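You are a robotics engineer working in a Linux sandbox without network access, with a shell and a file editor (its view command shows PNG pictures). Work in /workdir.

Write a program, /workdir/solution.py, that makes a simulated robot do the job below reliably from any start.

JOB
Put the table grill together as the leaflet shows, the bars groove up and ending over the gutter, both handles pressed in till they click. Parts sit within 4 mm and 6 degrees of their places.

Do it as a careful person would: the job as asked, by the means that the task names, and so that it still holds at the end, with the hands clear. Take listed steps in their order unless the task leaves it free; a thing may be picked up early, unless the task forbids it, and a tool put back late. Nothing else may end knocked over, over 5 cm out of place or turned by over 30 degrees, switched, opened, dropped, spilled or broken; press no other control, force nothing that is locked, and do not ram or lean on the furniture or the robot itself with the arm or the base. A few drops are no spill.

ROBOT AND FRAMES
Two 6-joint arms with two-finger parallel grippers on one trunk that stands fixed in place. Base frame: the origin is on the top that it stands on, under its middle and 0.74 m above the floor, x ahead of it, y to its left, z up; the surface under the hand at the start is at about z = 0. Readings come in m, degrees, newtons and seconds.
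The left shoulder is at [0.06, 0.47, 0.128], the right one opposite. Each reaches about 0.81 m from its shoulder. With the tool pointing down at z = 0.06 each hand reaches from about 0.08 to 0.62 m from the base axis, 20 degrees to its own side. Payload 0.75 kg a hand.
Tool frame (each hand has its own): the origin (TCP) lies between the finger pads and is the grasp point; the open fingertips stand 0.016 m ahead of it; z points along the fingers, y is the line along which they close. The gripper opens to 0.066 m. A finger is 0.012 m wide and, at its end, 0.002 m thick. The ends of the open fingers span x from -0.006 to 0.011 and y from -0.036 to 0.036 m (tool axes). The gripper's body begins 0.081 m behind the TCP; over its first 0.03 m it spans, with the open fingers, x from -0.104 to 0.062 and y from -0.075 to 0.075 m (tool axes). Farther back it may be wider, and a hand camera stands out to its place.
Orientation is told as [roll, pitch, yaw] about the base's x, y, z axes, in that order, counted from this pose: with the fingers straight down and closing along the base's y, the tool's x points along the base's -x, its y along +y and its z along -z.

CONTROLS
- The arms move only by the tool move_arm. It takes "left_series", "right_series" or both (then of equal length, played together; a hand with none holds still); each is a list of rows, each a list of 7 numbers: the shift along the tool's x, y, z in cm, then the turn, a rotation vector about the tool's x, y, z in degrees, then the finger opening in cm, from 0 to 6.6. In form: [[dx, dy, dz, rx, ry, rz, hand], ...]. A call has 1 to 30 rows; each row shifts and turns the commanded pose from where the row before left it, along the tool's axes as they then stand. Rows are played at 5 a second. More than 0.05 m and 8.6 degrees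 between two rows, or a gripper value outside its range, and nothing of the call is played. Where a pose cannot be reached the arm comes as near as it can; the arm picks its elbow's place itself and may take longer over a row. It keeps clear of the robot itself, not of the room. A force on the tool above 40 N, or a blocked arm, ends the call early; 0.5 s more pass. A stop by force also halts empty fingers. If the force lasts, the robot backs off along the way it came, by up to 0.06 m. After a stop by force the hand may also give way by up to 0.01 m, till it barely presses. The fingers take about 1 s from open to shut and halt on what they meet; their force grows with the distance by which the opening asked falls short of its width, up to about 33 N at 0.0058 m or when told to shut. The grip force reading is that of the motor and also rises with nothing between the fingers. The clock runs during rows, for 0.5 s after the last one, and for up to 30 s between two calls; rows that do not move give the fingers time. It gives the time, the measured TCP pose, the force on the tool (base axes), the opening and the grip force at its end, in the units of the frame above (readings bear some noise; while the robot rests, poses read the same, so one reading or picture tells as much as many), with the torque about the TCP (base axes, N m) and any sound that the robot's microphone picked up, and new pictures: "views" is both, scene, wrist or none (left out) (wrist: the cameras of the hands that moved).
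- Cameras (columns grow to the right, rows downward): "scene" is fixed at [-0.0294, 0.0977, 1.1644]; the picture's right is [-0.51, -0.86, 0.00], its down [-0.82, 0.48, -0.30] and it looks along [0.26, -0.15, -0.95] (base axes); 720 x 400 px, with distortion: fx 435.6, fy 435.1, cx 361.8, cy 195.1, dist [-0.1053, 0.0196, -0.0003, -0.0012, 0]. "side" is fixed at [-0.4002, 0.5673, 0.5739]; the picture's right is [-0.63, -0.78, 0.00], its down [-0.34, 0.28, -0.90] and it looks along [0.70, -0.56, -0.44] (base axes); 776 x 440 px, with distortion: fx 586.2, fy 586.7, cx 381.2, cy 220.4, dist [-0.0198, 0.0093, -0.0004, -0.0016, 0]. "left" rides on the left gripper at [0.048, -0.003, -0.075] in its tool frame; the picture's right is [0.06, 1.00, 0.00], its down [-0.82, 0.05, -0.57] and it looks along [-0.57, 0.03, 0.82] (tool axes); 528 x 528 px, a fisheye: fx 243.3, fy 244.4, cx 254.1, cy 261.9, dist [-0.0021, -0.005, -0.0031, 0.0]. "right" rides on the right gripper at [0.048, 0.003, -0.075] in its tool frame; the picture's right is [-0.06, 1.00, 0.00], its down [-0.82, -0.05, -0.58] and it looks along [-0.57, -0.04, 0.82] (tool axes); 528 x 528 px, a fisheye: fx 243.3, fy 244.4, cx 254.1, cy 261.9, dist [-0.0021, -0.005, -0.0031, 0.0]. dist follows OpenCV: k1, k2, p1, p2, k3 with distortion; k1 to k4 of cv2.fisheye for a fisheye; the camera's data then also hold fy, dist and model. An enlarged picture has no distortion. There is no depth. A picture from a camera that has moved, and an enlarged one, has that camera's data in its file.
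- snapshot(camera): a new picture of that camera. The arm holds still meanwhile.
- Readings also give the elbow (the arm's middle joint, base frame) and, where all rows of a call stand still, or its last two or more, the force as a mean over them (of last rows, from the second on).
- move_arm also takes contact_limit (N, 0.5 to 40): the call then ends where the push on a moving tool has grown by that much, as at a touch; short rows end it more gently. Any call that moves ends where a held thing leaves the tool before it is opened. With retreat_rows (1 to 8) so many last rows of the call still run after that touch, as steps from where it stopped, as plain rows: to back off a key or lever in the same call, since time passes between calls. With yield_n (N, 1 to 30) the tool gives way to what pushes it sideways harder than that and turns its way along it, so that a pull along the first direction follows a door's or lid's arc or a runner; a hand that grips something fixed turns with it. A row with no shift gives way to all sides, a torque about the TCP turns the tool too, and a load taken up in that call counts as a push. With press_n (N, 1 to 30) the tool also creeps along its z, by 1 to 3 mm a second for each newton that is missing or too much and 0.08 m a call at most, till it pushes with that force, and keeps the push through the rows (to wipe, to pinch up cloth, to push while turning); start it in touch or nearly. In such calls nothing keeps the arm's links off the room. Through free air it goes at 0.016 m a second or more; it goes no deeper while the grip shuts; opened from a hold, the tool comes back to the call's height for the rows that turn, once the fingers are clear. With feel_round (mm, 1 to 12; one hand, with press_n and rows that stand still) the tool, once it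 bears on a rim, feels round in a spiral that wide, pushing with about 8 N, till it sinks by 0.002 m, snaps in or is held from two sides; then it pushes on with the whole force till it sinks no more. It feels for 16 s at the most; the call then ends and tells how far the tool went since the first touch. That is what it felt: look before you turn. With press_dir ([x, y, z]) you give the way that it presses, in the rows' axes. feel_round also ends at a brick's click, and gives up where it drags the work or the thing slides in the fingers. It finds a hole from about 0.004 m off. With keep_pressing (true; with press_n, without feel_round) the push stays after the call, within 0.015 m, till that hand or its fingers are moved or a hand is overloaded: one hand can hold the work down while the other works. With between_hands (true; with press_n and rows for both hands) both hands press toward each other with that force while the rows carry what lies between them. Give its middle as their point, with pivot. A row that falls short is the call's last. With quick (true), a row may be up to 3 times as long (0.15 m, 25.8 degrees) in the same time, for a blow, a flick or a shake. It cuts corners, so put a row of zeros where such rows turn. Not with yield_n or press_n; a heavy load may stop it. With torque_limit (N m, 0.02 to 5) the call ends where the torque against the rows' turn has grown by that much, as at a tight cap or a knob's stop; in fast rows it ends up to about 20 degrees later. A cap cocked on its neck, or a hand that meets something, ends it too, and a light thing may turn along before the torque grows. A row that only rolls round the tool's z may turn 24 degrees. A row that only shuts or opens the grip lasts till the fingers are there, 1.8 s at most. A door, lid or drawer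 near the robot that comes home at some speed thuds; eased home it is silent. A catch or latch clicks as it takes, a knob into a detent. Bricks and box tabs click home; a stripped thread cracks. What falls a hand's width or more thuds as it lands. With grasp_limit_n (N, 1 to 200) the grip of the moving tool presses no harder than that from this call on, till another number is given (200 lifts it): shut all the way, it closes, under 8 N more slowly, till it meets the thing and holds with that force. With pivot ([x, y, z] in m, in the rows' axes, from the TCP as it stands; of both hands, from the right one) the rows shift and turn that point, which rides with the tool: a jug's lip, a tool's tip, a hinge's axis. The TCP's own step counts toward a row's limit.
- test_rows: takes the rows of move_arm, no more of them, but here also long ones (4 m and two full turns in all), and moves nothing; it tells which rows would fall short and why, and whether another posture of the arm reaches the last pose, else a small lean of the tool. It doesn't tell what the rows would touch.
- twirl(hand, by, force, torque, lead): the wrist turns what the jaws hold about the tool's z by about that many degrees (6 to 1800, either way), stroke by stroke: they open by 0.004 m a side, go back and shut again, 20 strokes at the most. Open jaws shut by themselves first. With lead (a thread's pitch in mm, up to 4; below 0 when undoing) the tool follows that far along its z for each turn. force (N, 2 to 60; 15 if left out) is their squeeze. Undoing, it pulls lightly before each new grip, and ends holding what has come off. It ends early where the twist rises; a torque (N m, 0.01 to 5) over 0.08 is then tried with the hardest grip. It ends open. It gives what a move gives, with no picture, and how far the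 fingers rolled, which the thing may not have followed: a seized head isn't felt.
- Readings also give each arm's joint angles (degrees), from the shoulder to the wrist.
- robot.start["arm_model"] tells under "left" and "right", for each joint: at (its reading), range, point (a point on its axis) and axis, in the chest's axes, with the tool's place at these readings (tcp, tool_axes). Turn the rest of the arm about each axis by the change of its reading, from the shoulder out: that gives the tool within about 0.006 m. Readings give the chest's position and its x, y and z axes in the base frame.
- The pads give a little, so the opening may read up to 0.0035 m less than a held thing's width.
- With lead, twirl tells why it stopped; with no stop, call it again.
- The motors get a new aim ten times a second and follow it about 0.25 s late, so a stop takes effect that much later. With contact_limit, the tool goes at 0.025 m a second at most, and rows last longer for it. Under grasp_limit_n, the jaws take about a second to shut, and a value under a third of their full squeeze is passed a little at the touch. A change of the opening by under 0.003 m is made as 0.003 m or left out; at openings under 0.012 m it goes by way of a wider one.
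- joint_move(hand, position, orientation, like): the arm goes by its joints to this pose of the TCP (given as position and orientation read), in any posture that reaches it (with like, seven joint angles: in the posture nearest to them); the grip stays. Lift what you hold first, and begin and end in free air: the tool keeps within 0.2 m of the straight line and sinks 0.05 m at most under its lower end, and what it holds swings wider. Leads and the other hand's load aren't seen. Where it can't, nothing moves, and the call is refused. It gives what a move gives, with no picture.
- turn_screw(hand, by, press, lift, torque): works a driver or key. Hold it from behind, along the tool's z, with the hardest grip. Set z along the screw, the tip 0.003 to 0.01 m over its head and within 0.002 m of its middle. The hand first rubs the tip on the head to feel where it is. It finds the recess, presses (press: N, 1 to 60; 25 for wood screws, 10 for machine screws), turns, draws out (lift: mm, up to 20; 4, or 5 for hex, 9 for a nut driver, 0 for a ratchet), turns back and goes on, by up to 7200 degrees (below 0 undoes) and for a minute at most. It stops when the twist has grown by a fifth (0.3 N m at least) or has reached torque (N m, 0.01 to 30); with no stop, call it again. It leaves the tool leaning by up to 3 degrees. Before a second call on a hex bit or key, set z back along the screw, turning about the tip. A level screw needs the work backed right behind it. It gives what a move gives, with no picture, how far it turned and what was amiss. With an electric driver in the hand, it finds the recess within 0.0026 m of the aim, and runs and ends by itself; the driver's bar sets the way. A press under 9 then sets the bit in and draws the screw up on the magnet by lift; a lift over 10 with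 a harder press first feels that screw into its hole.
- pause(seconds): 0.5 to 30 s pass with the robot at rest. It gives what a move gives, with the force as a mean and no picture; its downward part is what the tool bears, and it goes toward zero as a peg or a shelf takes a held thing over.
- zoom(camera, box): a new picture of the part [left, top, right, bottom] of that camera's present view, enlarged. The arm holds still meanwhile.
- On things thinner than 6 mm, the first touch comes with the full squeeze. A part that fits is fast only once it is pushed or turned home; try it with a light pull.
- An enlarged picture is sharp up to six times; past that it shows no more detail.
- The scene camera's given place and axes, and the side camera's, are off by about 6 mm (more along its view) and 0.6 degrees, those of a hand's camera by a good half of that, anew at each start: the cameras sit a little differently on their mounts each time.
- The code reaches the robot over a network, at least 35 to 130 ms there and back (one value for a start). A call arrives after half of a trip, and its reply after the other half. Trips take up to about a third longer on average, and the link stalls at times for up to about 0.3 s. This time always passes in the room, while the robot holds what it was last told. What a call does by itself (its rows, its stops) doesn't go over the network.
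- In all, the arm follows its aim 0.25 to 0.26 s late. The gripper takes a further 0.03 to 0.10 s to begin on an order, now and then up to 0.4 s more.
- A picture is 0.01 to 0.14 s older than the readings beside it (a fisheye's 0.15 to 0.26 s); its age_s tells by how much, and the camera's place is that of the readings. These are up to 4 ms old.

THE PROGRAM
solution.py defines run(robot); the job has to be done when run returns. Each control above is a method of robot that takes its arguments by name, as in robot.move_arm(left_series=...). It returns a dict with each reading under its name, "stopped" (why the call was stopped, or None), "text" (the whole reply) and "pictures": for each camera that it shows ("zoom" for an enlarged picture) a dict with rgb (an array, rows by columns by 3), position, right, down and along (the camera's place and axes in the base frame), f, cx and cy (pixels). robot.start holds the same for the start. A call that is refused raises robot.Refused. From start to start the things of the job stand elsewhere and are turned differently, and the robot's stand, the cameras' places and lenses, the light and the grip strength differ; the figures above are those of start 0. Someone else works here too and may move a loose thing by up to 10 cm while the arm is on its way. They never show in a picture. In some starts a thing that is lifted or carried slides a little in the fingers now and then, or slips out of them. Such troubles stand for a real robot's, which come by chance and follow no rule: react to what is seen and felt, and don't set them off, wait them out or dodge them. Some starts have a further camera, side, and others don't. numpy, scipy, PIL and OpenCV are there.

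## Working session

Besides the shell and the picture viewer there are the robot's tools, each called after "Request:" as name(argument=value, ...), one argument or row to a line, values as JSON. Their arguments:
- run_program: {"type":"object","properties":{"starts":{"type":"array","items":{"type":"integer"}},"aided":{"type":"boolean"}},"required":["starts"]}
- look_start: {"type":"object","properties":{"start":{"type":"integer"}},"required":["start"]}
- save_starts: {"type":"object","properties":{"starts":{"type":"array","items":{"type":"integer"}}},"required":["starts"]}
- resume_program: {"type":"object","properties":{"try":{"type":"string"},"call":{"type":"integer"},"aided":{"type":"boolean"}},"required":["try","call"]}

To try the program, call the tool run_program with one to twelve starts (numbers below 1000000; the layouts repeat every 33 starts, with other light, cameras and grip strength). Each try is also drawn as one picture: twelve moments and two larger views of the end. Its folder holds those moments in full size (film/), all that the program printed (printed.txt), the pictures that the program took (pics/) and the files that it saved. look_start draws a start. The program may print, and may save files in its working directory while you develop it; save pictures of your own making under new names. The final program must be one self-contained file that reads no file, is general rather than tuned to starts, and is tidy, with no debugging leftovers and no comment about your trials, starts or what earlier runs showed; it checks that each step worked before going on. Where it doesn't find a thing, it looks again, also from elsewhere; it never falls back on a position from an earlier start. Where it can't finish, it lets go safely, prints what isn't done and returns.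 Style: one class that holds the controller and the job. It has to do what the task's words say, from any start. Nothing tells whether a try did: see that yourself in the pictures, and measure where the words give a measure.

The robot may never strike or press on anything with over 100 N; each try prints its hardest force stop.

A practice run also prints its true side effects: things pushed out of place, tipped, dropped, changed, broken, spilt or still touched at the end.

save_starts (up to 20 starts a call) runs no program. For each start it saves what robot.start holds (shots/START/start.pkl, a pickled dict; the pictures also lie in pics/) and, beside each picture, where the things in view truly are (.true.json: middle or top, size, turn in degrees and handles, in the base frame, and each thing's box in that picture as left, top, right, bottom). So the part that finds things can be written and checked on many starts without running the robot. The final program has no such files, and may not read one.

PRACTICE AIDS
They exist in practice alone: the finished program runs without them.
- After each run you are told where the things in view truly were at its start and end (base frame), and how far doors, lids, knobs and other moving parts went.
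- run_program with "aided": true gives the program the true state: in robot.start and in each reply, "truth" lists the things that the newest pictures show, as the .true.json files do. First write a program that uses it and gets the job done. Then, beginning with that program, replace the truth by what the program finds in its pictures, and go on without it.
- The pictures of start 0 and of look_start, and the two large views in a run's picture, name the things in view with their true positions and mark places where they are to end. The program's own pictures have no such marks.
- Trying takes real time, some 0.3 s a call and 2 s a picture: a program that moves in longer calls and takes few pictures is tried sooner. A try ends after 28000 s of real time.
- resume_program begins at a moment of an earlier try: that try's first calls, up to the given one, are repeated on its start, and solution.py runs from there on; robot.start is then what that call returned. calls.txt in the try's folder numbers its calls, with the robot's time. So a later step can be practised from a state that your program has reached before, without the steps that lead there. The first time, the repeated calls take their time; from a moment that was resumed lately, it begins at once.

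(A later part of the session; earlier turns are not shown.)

```bash
cd /workdir && ls && ls runs | tail -20 && wc -l src/*.py
```

```text
data
pics
runs
shots
solution.py
src
src_029
src_030
src_032
src_034
start0
tools
030_start7
031_start2
032_start1
032_start12
032_start2
032_start4
032_start8
032_start9
033_start1
033_start3
034_start0
034_start10
034_start11
034_start14
034_start16
034_start17
034_start19
034_start2
034_start3
034_start6
   353 src/a_geom.py
    81 src/b_parts.py
   173 src/c_arm.py
   337 src/d_find.py
   103 src/e_steps.py
  1053 src/f_job.py
  2100 total
```

```bash
cd /workdir; cat src/f_job.py | sed -n 1,560p
```

```text
# ---------------------------------------------------------------- the controller and the job

FRICTION = np.array([0.3, 0.65, 0.46, 0.22, 0.18, 0.35]) * DEG
STIFFNESS = np.array([100, 300, 220, 75, 100, 30])
CAMERA_NOISE = spread(0.4, 0.12)
WIDE_OPEN = 0.066
STAND_OFF = 0.055
TABLE = (np.array([0.03, -0.68]), np.array([0.78, 0.72]))
CRAMPED, HAND_OVER, PUT_DOWN = 5.0, 6.0, 18.0
PATIENCE = 12


class Trouble(Exception):
    """Something did not go as planned."""


class Lost(Trouble):
    """A thing is not where it was thought to be."""


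def backed(T, distance=STAND_OFF):
    return T @ pose([0, 0, -distance])


def raised(T, height):
    return pose(UP * height) @ T


def among(thing, things):
    return any(thing is other for other in things)


class GrillBuilder:
    """Finds the parts, calibrates both arms on the firebox and builds the grill step by step."""

    def __init__(self, robot):
        self.robot, self.rng = robot, np.random.default_rng(0)
        self.hands = [self.make_hand("left", 0), self.make_hand("right", 18)]
        self.furniture = [(MAST, np.eye(4))] + [(FOOT, pose(h.arm.shoulder * [1, 1, 0])) for h in self.hands]
        self.things, self.placed, self.phantoms, self.firebox = [], {}, [], None
        self.scene_error, self.first_views = np.eye(4), []
        self.clicked, self.fallen, self.failures = False, [], 0
        deviations = np.r_[np.array([1.2, 1.2, 1.2, 3, 3, 3]) * DEG, [4 * MM] * 3, [0.6 * DEG] * 3,
                           [4 * MM] * 3, [0.7 * DEG] * 3]
        self.covariance = np.diag(np.r_[deviations, deviations, [1e-5] * 6] ** 2)

    def make_hand(self, name, first):
        start = self.robot.start
        arm, T, lens = arm_geometry(start, name), read_pose(start, name), make_view(start["pictures"][name])
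        return Record(name=name, arm=arm, lens=lens, q=inverse(arm, T)[0], lag=np.zeros(6), opening=WIDE_OPEN,
                      gap=WIDE_OPEN, inverted=False, load=None, hold=None, width=0.0, anchors=0, offsets=np.zeros(6), base=np.eye(4),
                      eye=inv(T) @ lens.T, span=slice(first, first + 18), side=np.sign(arm.shoulder[1]))

    def other(self, hand):
        return self.hands[hand is self.hands[0]]

    # ------------------------------------------------------------ where everything is

    def tool(self, hand, q=None):
        return hand.base @ forward(hand.arm, hand.q if q is None else q)[0]

    def joints_for(self, hand, T):
        return inverse(hand.arm, inv(hand.base) @ T)

    def note(self, reply):
        """Takes in the readings. The joints trail their aims by `lag`."""
        self.clicked |= bool(re.search(r"heard.*(snap|click)", reply["text"]))
        for hand in self.hands:
            q = inverse(hand.arm, read_pose(reply, hand.name))[0] + hand.offsets
            hand.q, hand.lag = q, hand.lag + hand.q - q
            hand.gap, angles = reply[hand.name + "_finger_gap"], np.array(reply[hand.name + "_joint angles"])[JOINTS]
            hand.inverted = angles[2] * DEG < ELBOW_SET_OFF or angles[4] < 0
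            hand.force = np.array(reply.get(hand.name + "_mean force", reply[hand.name + "_ft_force"]))
            if hand.load:
                hand.load.T = self.tool(hand) @ hand.hold

    def solids(self, *without):
        return [(SHAPES[t.kind], t.T) for t in self.things if not among(t, without)]

    def arm_solids(self, hand, q=None):
        q = hand.q if q is None else q
        return gripper_solids(self.tool(hand, q), hand.gap) + link_solids(hand.arm, q)

    def nearest_hand(self, T):
        return min(self.hands, key=lambda hand: norm(T[:3, 3] - hand.arm.shoulder))

    def loose(self, kind):
        return [t for t in self.things if t.kind == kind and not among(t, self.placed.values())]

    def forget(self, thing):
        self.things = [t for t in self.things if t is not thing]

    def rooms(self, hand, q, gap=0.0):
        """How far the arm and its load stay from the table and from each other thing, at the joint angles q."""
        T = self.tool(hand, q)
        spheres = [gripper_spheres(T, max(hand.gap, hand.opening, gap)), forearm_spheres(hand.arm, q)]
        if hand.load:
            spheres.append(shape_spheres(SHAPES[hand.load.kind], T @ hand.hold))
        spheres = np.concatenate(spheres, -2)
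        solids = self.solids(hand.load) + self.furniture + self.arm_solids(self.other(hand))
        return np.concatenate([clearances(spheres, solids), height_of(spheres)[..., None]], -1)

    # ------------------------------------------------------------ moving

    def send(self, hand, aims):
        """Leads the joints' aims from the first of these through the others, never near a straight elbow or wrist."""
        aims = [aims[0], *np.clip(aims[1:], *(hand.arm.limits + [-5 * DEG, 5 * DEG]).T)]
        rows = rows_through(forward(hand.arm, np.array(aims) - hand.offsets)[0], hand.opening)
        for first in range(0, len(rows), 30):
            reply = self.robot.move_arm(**{hand.name + "_series": rows[first:first + 30]})
            if reply["stopped"]:
                break
        hand.lag, was_inverted = aims[-1] - hand.q, hand.inverted
        self.note(reply)
        if reply["stopped"]:
            hand.lag = np.zeros(6)
        for each in self.hands:
            if each.load and each.gap < max(each.width - 0.006, 0.4 * each.width):
                self.fallen, each.load = [each.load], None
                self.forget(self.fallen[0])
                raise Lost(f"the {self.fallen[0].kind} has slipped out of the fingers")
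        if reply["stopped"] or hand.inverted > was_inverted:
            raise Trouble(reply["stopped"] or "the arm has changed its posture")

    def play(self, hand, path, still=0, unload=False):
        """Runs through joint angles, aiming past each by the joints' friction. To unload is to give up a push."""
        q, lag = hand.q, np.clip(hand.lag, -FRICTION, FRICTION)
        aims, run = [q + (hand.lag if unload else lag)], np.zeros(6)
        for target in path:
            moves, way = np.abs(target - q) > 0.08 * DEG, np.sign(target - q)
            run = np.where(moves, (way * run > 0) * run + target - q, run)
            q, lag = np.where(moves, target, q), np.where(moves, way * np.maximum(way * lag, 0.85 * FRICTION), lag)
            aims.append(q + lag)
        self.send(hand, aims + aims[-1:] * still)
        hand.lag = np.where(np.abs(run) > 3 * DEG, np.sign(run) * FRICTION, hand.lag)

    def bear_down(self, hand, force):
        """With the fingertips on something, aims the joints so far past it that they push straight down so hard."""
        T, axes, points = forward(hand.arm, hand.q)
        torques = np.cross(axes, T[:3, 3] + 16 * MM * T[:3, 2] - points) @ (hand.force - force * UP)
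        self.send(hand, [hand.q + hand.lag + share * torques / STIFFNESS for share in (0, 0.4, 0.8, 0.8, 0.8, 0.8, 0.8)])

    def follow(self, hand, corners, stride, **options):
        """Goes along a line through joint angles, easing in and out, with rows no longer than stride."""
        dense = np.vstack([np.linspace(a, b, 12, endpoint=False) for a, b in zip([hand.q, *corners], corners)]
                          + [corners[-1]])
        T = forward(hand.arm, dense)[0]
        length = np.r_[0, np.cumsum(separation(T[1:], T[:-1], 0.28) + 1e-9)]
        calls = int(length[-1] / (20 * stride)) + 1
        for k in range(calls):
            count = int(length[-1] / calls / stride) + 2
            paces = np.minimum(np.minimum(np.arange(1, count + 3), np.arange(count + 2, 0, -1)), 3)
            marks = (k + np.cumsum(paces) / paces.sum()) * length[-1] / calls
            self.play(hand, np.column_stack([np.interp(marks, length, angles) for angles in dense.T]), **options)

    def glide(self, hand, T, stride=0.012, **options):
        """Goes straight to the tool pose T."""
        start = self.tool(hand)
        twist = twist_between(start, T)
        q, slack = self.joints_for(hand, np.array([nudged(start, twist * u) for u in np.linspace(0.2, 1, 5)]))
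        if slack.min() < -6 * DEG:
            raise Trouble("out of reach")
        self.follow(hand, q, stride, **options)

    def settle(self, hand, T, tolerance=1.0 * MM, tries=3):
        """Corrects what the soft joints left over, sideways more finely than along the fingers."""
        pushed = np.zeros(3)
        for _ in range(tries):
            miss = twist_between(self.tool(hand), T)
            pushed += miss[:3]
            if norm(miss * [1, 1, 0.4, 0.04, 0.04, 0.08]) < tolerance:
                break
            if norm(pushed) > 0.012 and norm(hand.force) > 14:
                raise Trouble("the hand is held back")
            if norm(miss * [1, 1, 1, 0.2, 0.2, 0.2]) > 0.015:
                self.glide(hand, T)
            else:
                self.play(hand, [hand.q + 0.85 * (self.joints_for(hand, T)[0] - hand.q)])

    def route(self, hand, goal, tries=700):
        """Corners of a way to the joint angles `goal` that soon gains room from everything, and keeps it.

        Branches are grown from both ends, upward first, till two of them can be joined.
        """
        ends = self.tool(hand, np.array([hand.q, goal]))
        given = np.minimum(self.rooms(hand, np.array([hand.q, goal])), 0.031)[:, None] - 0.003
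        least_slack, slope, most = min(self.joints_for(hand, ends)[1].min(), 0) - DEG, 0.35, 0.028

        def is_free(a, b):
            path = np.linspace(a, b, int(np.abs(b - a).max() / 0.04) + 3)
            T = self.tool(hand, path)
            again, slack = self.joints_for(hand, T)
            need = np.minimum((given + slope * separation(ends[:, None], T, 0.1)[..., None]).min(0), most)
            return (slack.min() > least_slack and np.abs(again - path).max() < 0.01
                    and all((self.rooms(hand, path[part]) >= need[part]).all() for part in (slice(-1, 0, -5), slice(None))))

        if is_free(hand.q, goal):
            return [goal]
        trees, lift = ([[hand.q]], [[goal]]), np.array([0, -1, 0, 0, 0.4, 0])
        for k in range(tries):
            slope, most = (slope, most) if k < 250 else (0.12, 0.02)
            own, others = trees[k % 2], trees[1 - k % 2]
            branch = own[self.rng.integers(len(own)) if k > 3 else 0]
            size = (0.12, 0.3)[k // 2] if k < 4 else self.rng.choice([0.06, 0.15, 0.4])
            branch = branch + [branch[-1] + size * (lift if k < 4 else 0.6 * lift + self.rng.normal(size=6))]
            if not is_free(*branch[-2:]):
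                continue
            own.append(branch)
            for other in sorted(others, key=lambda way: len(way) + norm(way[-1] - branch[-1]))[:3]:
                if is_free(branch[-1], other[-1]):
                    way = (branch + other[::-1])[::-1 if k % 2 else 1]
                    for n in range(len(way) - 2, 0, -1):
                        if is_free(way[n - 1], way[n + 1]):
                            del way[n]
                    return way[1:]
        raise Trouble("no free way")

    def travel(self, hand, T, still=0):
        self.follow(hand, self.route(hand, self.joints_for(hand, T)[0]), 0.028 if hand.load else 0.034, still=still)

    def retire(self, hand, out_of_sight=False):
        """Takes the arm out of the other's way, or right out of the scene camera's view of the table."""
        place, yaw = ((-0.02, 0.8, 0.25), 100) if out_of_sight else ((0.33, 0.5, 0.3), 0)
        T = pose(np.array(place) * [1, hand.side, 1], about(2, hand.side * yaw * DEG) @ DOWN_AXES)
        if norm((self.tool(hand) - T)[:3, 3]) > 0.03:
            self.travel(hand, T)

    def unbend(self, hand):
        """Brings an arm whose elbow or wrist has gone over to the other side back into the usual posture."""
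        T = pose([0.33, 0.4 * hand.side, 0.33], DOWN_AXES)
        like = np.insert(inverse(hand.arm, T)[0] * hand.arm.signs / DEG, 2, 0)
        self.note(self.robot.joint_move(hand=hand.name, position=T[:3, 3].tolist(), orientation=[0, 0, 0], like=like.tolist()))
        hand.lag = np.zeros(6)

    def open_to(self, hand, opening):
        hand.opening = float(np.clip(opening, 0.012, WIDE_OPEN))
        if abs(hand.gap - hand.opening) > 0.002:
            self.play(hand, [], still=2)

    # ------------------------------------------------------------ looking

    def sight(self, hand, view, q, subject):
        """What a picture from this hand's camera at q can show of the subject."""
        hands = gripper_solids(self.tool(hand, q), hand.gap) + self.arm_solids(self.other(hand))
        solids = [(shape, T) for shape, T in self.solids(subject) if norm((T - subject.T)[:2, 3]) < 0.3]
        return Record(view=view, camera=self.tool(hand, q) @ hand.eye, doubt=None, hands=hands, blockers=hands + solids)

    def sensitivity(self, hand, q):
        """How the firebox's apparent pose, seen at q, hangs on the calibration; and that pose's covariance."""
        T, axes, points = forward(hand.arm, q)
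        camera, spot = hand.base @ T @ hand.eye, self.firebox.T[:3, 3]
        H, from_camera = np.zeros((6, 42)), lever(spot - camera[:3, 3])
        H[:, 36:] = np.eye(6)
        H[:, hand.span] = -np.hstack([np.vstack([np.cross(axes, spot - points).T, axes.T]),
                                      lever(spot - hand.arm.shoulder), from_camera @ np.kron(np.eye(2), T[:3, :3])])
        return H, H @ self.covariance @ H.T + from_camera @ CAMERA_NOISE @ from_camera.T

    def loosen_firebox(self, shift_mm, turn_deg):
        self.covariance[36:, 36:] += spread((shift_mm, shift_mm, 0), (0, 0, turn_deg))

    def anchor(self, hand, view):
        """Improves the calibration by the firebox in a new picture. Gives the camera's pose, or None."""
        H, S = self.sensitivity(hand, hand.q)
        sight = self.sight(hand, view, hand.q, self.firebox)
        doubt = np.sqrt(np.trace(S[:3, :3]))
        fit = fit_pose([sight], SHAPES["firebox"], self.firebox.T, S, tries=300 if doubt > 0.006 else 32)
        if fit.count < 60 or min(fit.support, fit.firmness) < 0.45:
            return None
        hand.anchors += 1
        gain = self.covariance @ H.T @ inv(S)
        change = gain @ twist_between(self.firebox.T, fit.T)
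        self.covariance -= gain @ (S - inv(inv(S) + fit.information)) @ gain.T
        self.firebox.T = nudged(self.firebox.T, change[36:])
        for thing in self.placed.values():
            thing.T = self.firebox.T @ thing.within
        for each in self.hands:
            joints, base, eye = change[each.span].reshape(3, 6)
            each.offsets, each.q, each.eye = each.offsets + joints, each.q + joints, nudged(each.eye, eye)
            each.base = nudged(pose(each.arm.shoulder), base) @ pose(-each.arm.shoulder) @ each.base
        return self.firebox.T @ inv(fit.T) @ sight.camera

    def look(self, hand, subject, closely=True):
        """Takes a picture from where the hand is, enlarged if the subject is small in it."""
        view = make_view(self.robot.snapshot(camera=hand.name)["pictures"][hand.name])
< truncated lines 285-306 >

    def go_and_look(self, hand, subject, earlier=(), distances=(0.16, 0.26), lowest=35, margin=0.03):
        """Goes to the free place from which a picture adds most to what is known of the subject, and takes it."""
        count, rng = 1500, self.rng
        far = rng.uniform(*distances, count) + 0.2 * (rng.random(count) < 0.3) * rng.random(count)
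        aim = about(2, rng.uniform(0, 2 * np.pi, count)) @ about(1, np.arccos(rng.uniform(-1, -np.sin(lowest * DEG), count)))
        cameras = pose(middle_of(subject.kind, subject.T) - far[:, None] * aim[..., 2],
                       aim @ about(2, rng.uniform(0, 2 * np.pi, count)) @ about(0, -rng.uniform(0.15, 0.5, count)))
        q, slack = self.joints_for(hand, cameras @ inv(hand.eye))
        cost = 0.35 * np.abs(q - hand.q).max(1) + 8 * np.maximum(far - distances[1], 0)
        order = [k for k in np.argsort(cost + 0.8 * rng.random(count)) if slack[k] > 3 * DEG][:90]
        order = [k for k, room in zip(order, self.rooms(hand, q[order], WIDE_OPEN) if order else ())
                 if room.min() > margin][:20]
        prior = inv(inv(spread(5, 5)) + sum(self.telling(sight, subject) for sight in earlier))
        merits = []
        for k in order:
            doubt = self.sensitivity(hand, q[k])[1] if subject is self.firebox else prior
            told = self.telling(self.sight(hand, hand.lens, q[k], subject), subject)
            merits.append(np.linalg.slogdet(np.eye(6) + doubt @ told)[1] / 2 - cost[k])
        for best in np.argsort(merits)[::-1][:4]:
            try:
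                way = self.route(hand, q[order[best]], 60)
            except Trouble:
                continue
            self.follow(hand, way, 0.034, still=2)
            self.open_to(hand, WIDE_OPEN)
            return self.look(hand, subject, closely=subject is not self.firebox)
        raise Trouble(f"no place to see the {subject.kind} from")

    def scan(self):
        """A chart of the table from the scene camera, with both arms out of the way: the whole, then enlarged parts."""
        for hand in self.hands:
            self.retire(hand, out_of_sight=True)
        views = [make_view(self.robot.snapshot(camera="scene")["pictures"]["scene"])]
        whole = views[0]
        grid = np.stack(np.meshgrid(*(np.arange(a, b, 0.02) for a, b in zip(*TABLE)), [0.0]), -1).reshape(-1, 3)
        pixels = project(whole, apply(inv(whole.T), grid))
        pixels = pixels[in_view(whole, pixels, 0)]
        size = whole.size / np.clip(whole.T[2, 3] / whole.f[0] / 0.0008, 2, 6)

        def starts(values, axis):
            count = int(max(0, np.ceil((np.ptp(values) - size[axis]) / (size[axis] - 8)))) + 1
            return np.linspace(values.min(), values.max() - size[axis], count).clip(0, whole.size[axis] - size[axis])

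        for y in starts(pixels[:, 1], 1):
            for x in starts(pixels[np.abs(pixels[:, 1] - y - size[1] / 2) < size[1] / 2 + 3, 0], 0):
                area = [int(x), int(y), int(x + size[0]), int(y + size[1])]
                views.append(make_view(self.robot.zoom(camera="scene", box=area)["pictures"]["zoom"]))
        for view in views:
            view.T = self.scene_error @ view.T
        chart = make_chart(views, *TABLE)
        if self.first_views:
            earlier = [Record(**vars(first) | {"T": view.T}) for first, view in zip(self.first_views, views)]
            chart.vacant = unchanged(chart, make_chart(earlier, *TABLE)) * uncovered(chart, self.things)
        return chart

    def take_stock(self, kind):
        """Finds anew everything that is not built in, and searches on where a part of this kind is missing."""
        steady = self.placed and self.sight_firebox()
        chart = self.scan()
        known = [t for t in self.things if t.kind == "leaflet"] or find_leaflet(chart)
        seen = [] if steady else survey(chart, {"firebox": 1}, known)
        if not steady:
            self.adopt((seen or self.look_around("firebox"))[0])
        known += [self.firebox, *self.placed.values()]
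        found = survey(chart, {each: count - sum(t.kind == each for t in known) for each, count in STOCK.items()}, known)
        for thing in found:
            before = next((t for t in self.things if alike(t, thing)), None)
            thing.merit = before.merit if before else 30 * bool(self.things)
        found = [t for t in found if not any(alike(t, phantom) for phantom in self.phantoms)]
        short = [each for each, count in STOCK.items()
                 if sum(t.kind == each for t in known + [t for t in found if t.score > 0.6]) < count]
        missed = [t for t in self.things if t.kind in short and not among(t, known) and not any(alike(t, f, 0.03) for f in found)]
        self.things = known + found + missed
        self.first_views = self.first_views or chart.views
        if not steady:
            self.calibrate()
        if seen:
            error = level(self.firebox.T) @ inv(level(seen[0].T))
            self.scene_error = error @ self.scene_error
            for thing in found:
                thing.T = error @ thing.T
        if sum(t.kind == kind for t in self.things) < STOCK[kind]:
            self.seek(kind, chart)
        if sum(t.kind == kind for t in self.things) >= STOCK[kind] and self.placed:
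            self.check_grill()

    def adopt(self, found):
        """Takes a find for the firebox, with all that is built into it."""
        self.firebox = Record(kind="firebox", T=level(found.T))
        for thing in self.placed.values():
            thing.T = self.firebox.T @ thing.within
        self.loosen_firebox(12, 1.5)

    def calibrate(self):
        """Learns each arm's errors, and the firebox's place, from pictures of the firebox."""
        for hand in self.hands:
            self.retire(hand)
            good, needed = 0, max(8 - hand.anchors, 2)
            for _ in range(2 * needed + 2):
                if good < needed:
                    distances, margin = ((0.22, 0.34), 0.03) if good > 1 else ((0.3, 0.36), 0.039)
                    good += self.go_and_look(hand, self.firebox, (), distances, 40, margin).anchored
            self.retire(hand)
            if good < 0.6 * needed:
                raise Lost("the firebox is not where it was seen")

    def sight_firebox(self):
        """Two sights of the firebox, if it still stands about where it stood."""
        sights = []
        for hand in self.hands * 2:
            if len(sights) < 2:
                self.retire(self.other(hand))
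                self.loosen_firebox(2, 0.7)
                sight = self.go_and_look(hand, self.firebox, (), (0.22, 0.32), 45)
                sights += [sight] * sight.anchored
        return sights

    def check_grill(self):
        """Looks over the parts that are built in. Those that are seen to have left their seats count as loose again."""
        sights = self.sight_firebox()
        if not sights:
            raise Lost("the firebox is not where it was")
        for step in reversed(STEPS):
            thing = self.placed.get(step.name)
            if not thing or any(t.kind in COVERS.get(step.kind, ()) for t in self.placed.values()):
                continue
            wide = [Record(**vars(sight) | {"blockers": sight.hands + self.solids(thing)}) for sight in sights]
            if self.is_astray(wide, step, thing) and not (step.kind == "handle" and thing.home):
                hand, closer = self.nearest_hand(thing.T), []
                self.retire(self.other(hand))
                for _ in range(2):
                    closer.append(self.go_and_look(hand, thing, closer))
                if self.is_astray(closer, step, thing):
                    thing.merit = 30
                    del self.placed[step.name]

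    def is_astray(self, sights, step, thing):
        fit = fit_pose(sights, SHAPES[thing.kind], self.firebox.T @ thing.within, spread(2, 2))
        distance, angle = mismatch(thing.kind, fit.T, self.firebox.T @ step.seat)
        return fit.count > 12 and (fit.support < 0.45 or distance > 3.8 * MM or angle > 5.5 * DEG)

    def close_charts(self, kind):
        """Charts from the hand cameras, one after the other: where something fell, then all over the table."""
        spots = [thing.T[:2, 3] for thing in self.fallen] + list(itertools.product((0.42, 0.2), (0.12, -0.12, 0.36, -0.36)))
        for spot in np.array(spots):
            target = Record(kind="cup", T=pose([*spot, 0.03]))
            hand = self.nearest_hand(target.T)
            self.retire(self.other(hand))
            with contextlib.suppress(Trouble):
                sight = self.go_and_look(hand, target, (), (0.3, 0.36), 55)
                sight.wide.T = sight.camera
                yield make_chart([sight.wide], spot - 0.22, spot + 0.22)

    def look_around(self, kind):
        for chart in self.close_charts(kind):
            if found := survey(chart, {kind: 1}, []):
                return found
        raise Lost(f"the {kind} is not to be seen")

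    def seek(self, kind, chart):
        """Looks for a part that may have fallen onto other things, till a closer look bears out one of the finds."""
        for count, chart in enumerate(itertools.chain([chart], self.close_charts(kind))):
            finds = strays(chart, kind, self.things)[:6]
            finds.sort(key=lambda find: 0.2 * sum(alike(find, phantom) for phantom in self.phantoms) - find.score)
            for thing in finds[:1 if count else 3]:
                thing.merit = 30
                self.things.append(thing)
                try:
                    return self.inspect(self.nearest_hand(thing.T), thing)
                except Trouble:
                    self.forget(thing)

    def refit(self, thing, sights):
        """The best fit of a loose thing to the sights, over the ways that it may lie."""
        def fitted(poses, shift, turn, tries):
            fits = [fit_pose(sights, SHAPES[kind], T, spread(shift, turn, T[:3, :3]), tries) for T in poses]
            for fit in fits:
                fit.firmness -= 24 * np.clip(unrest(kind, fit.T[None], solids)[0] - 0.003, 0, 0.015)
            return [fit for fit in fits if apply(fit.T, SHAPES[kind].corners)[:, 2].min() > -0.009
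                    and not any(alike(Record(kind=kind, T=fit.T), t, 0.01) for t in others)]

        kind, solids, others = thing.kind, self.solids(thing), [t for t in self.things if t is not thing]
        eye, middle = thing.T[:3, 3] + UP if thing.eye is None else thing.eye, pose(middle_of(kind, np.eye(4)))
        fits = [Record(T=thing.T, support=0, firmness=0, count=1000, each=np.zeros(len(sights)))]
        fits += fitted(rolled(kind, thing.T, eye), 5, (9, 5, 5) if kind == "handle" else (5, 1.5, 2), 48)
        best = max(fits, key=conviction)
        if min(*best.each[-2:], best.firmness + 0.05) < 0.55 or thing.merit > 10 or self.failures:
            for roll in range(0, 180 if kind == "brick" else 360, 30):
                fits += fitted(leanings(kind, thing.T @ middle @ spin(x=roll) @ inv(middle), eye, solids)[:3], 7, (12, 4, 3), 16)
            best = max(fits, key=conviction)
            if best.support + best.firmness < 1.2:
                poses = [shifted(T, level(T)[:3, 1] * side) for T in (thing.T, best.T) for side in (-0.03, -0.015, 0.015, 0.03)]
                for T, roll in itertools.product(poses, (0, 90, 180, 270)):
                    fits += fitted(leanings(kind, T @ middle @ spin(x=roll) @ inv(middle), eye, solids)[:1], 7, (20, 4, 4), 16)
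                best = max(fits, key=conviction)
            best = max([best] + fitted([best.T], 4, (8, 2, 2), 48), key=conviction)
        if kind == "handle":
            poses = [best.T @ spin(x=roll) for roll in (-30, -15, 0, 15, 30, 150, 165, 180, 195, 210)]
            best = max([best] + fitted(poses, 1.5, (7, 2, 2), 16), key=conviction)
        return best

    def inspect(self, hand, thing):
        """Measures a loose thing and its neighbours from two sides."""
        self.retire(self.other(hand))
        sights, grill = [], [(SHAPES[t.kind], t.T) for t in (self.firebox, *self.placed.values())]
        while True:
            sights.append(self.go_and_look(hand, thing, sights))
            explain(sights[-1], grill)
            if len(sights) < 2:
                continue
            fit = self.refit(thing, sights)
            quality = (fit.support + fit.firmness) / 2
            if min(quality, *fit.each[-2:]) > 0.5 or (len(sights) == 4 and quality > 0.43):
                break
            if min(quality, fit.each[-1]) < 0.35 or len(sights) == 4:
                self.phantoms.append(Record(kind=thing.kind, T=thing.T))
                self.forget(thing)
                raise Lost(f"the {thing.kind} is not where it was seen")
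        thing.T, thing.eye = fit.T, None
        corners = apply(thing.T, SHAPES[thing.kind].mid[::5])
        for near in self.things:
            loose = near.kind != "leaflet" and not among(near, [thing, self.firebox, *self.placed.values()])
            if loose and clearance(np.insert(corners, 3, 0, 1), [(SHAPES[near.kind], near.T)]) < 0.035:
                wide = [Record(view=s.wide, camera=s.camera, doubt=None, blockers=s.hands + self.solids(near)) for s in sights]
                fit = fit_pose(wide, SHAPES[near.kind], near.T, spread(4, (4, 1.5, 2), near.T[:3, :3]), 24)
                if fit.support > 0.5 and fit.count > 25:
                    near.T = fit.T

    def weigh_up(self, hand):
        """Measures how the part lies in the hand, with its own camera and the other hand's; gives the sights."""
        def fitted(hold, shift, turn, tries):
            roll = turn / 3 + (10 if thing.kind in ("handle", "pan") else 1)
            covariance = spread((shift, shift / 2, shift), (roll, turn, turn / 2), self.tool(hand)[:3, :3])
            return fit_pose(sights, SHAPES[thing.kind], self.tool(hand) @ hold, covariance, tries)

        thing, tips, sights = hand.load, pose([0, 0, 8 * MM]), []
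        for attempt in range(3):
            own = self.sight(hand, hand.lens, hand.q, thing)
            sights.append(self.go_and_look(self.other(hand), thing, [own, *sights], (0.18, 0.28), lowest=0))
            if not attempt:
                sights.insert(0, self.look(hand, thing))
            fit, rivals = fitted(hand.hold, 2.5, 3, 48), [fitted(hand.hold, 9, 14, 200)]
            if max(fit.support, rivals[0].support) < 0.55:
                rivals += [fitted(tips @ spin(y=y) @ inv(tips) @ hand.hold, 9, 8, 48) for y in range(-90, 91, 15)]
            fit = max([fit] + [rival for rival in rivals if rival.support > fit.support + 0.03], key=conviction)
            if min(fit.support, fit.each[-1]) > 0.5:
                thing.T, hand.hold = fit.T, inv(self.tool(hand)) @ fit.T
                return sights
        raise Lost(f"the {thing.kind} is not to be seen in the hand")

    # ------------------------------------------------------------ planning

    def rate(self, hand, tools, widths, solids, height=0.05):
```

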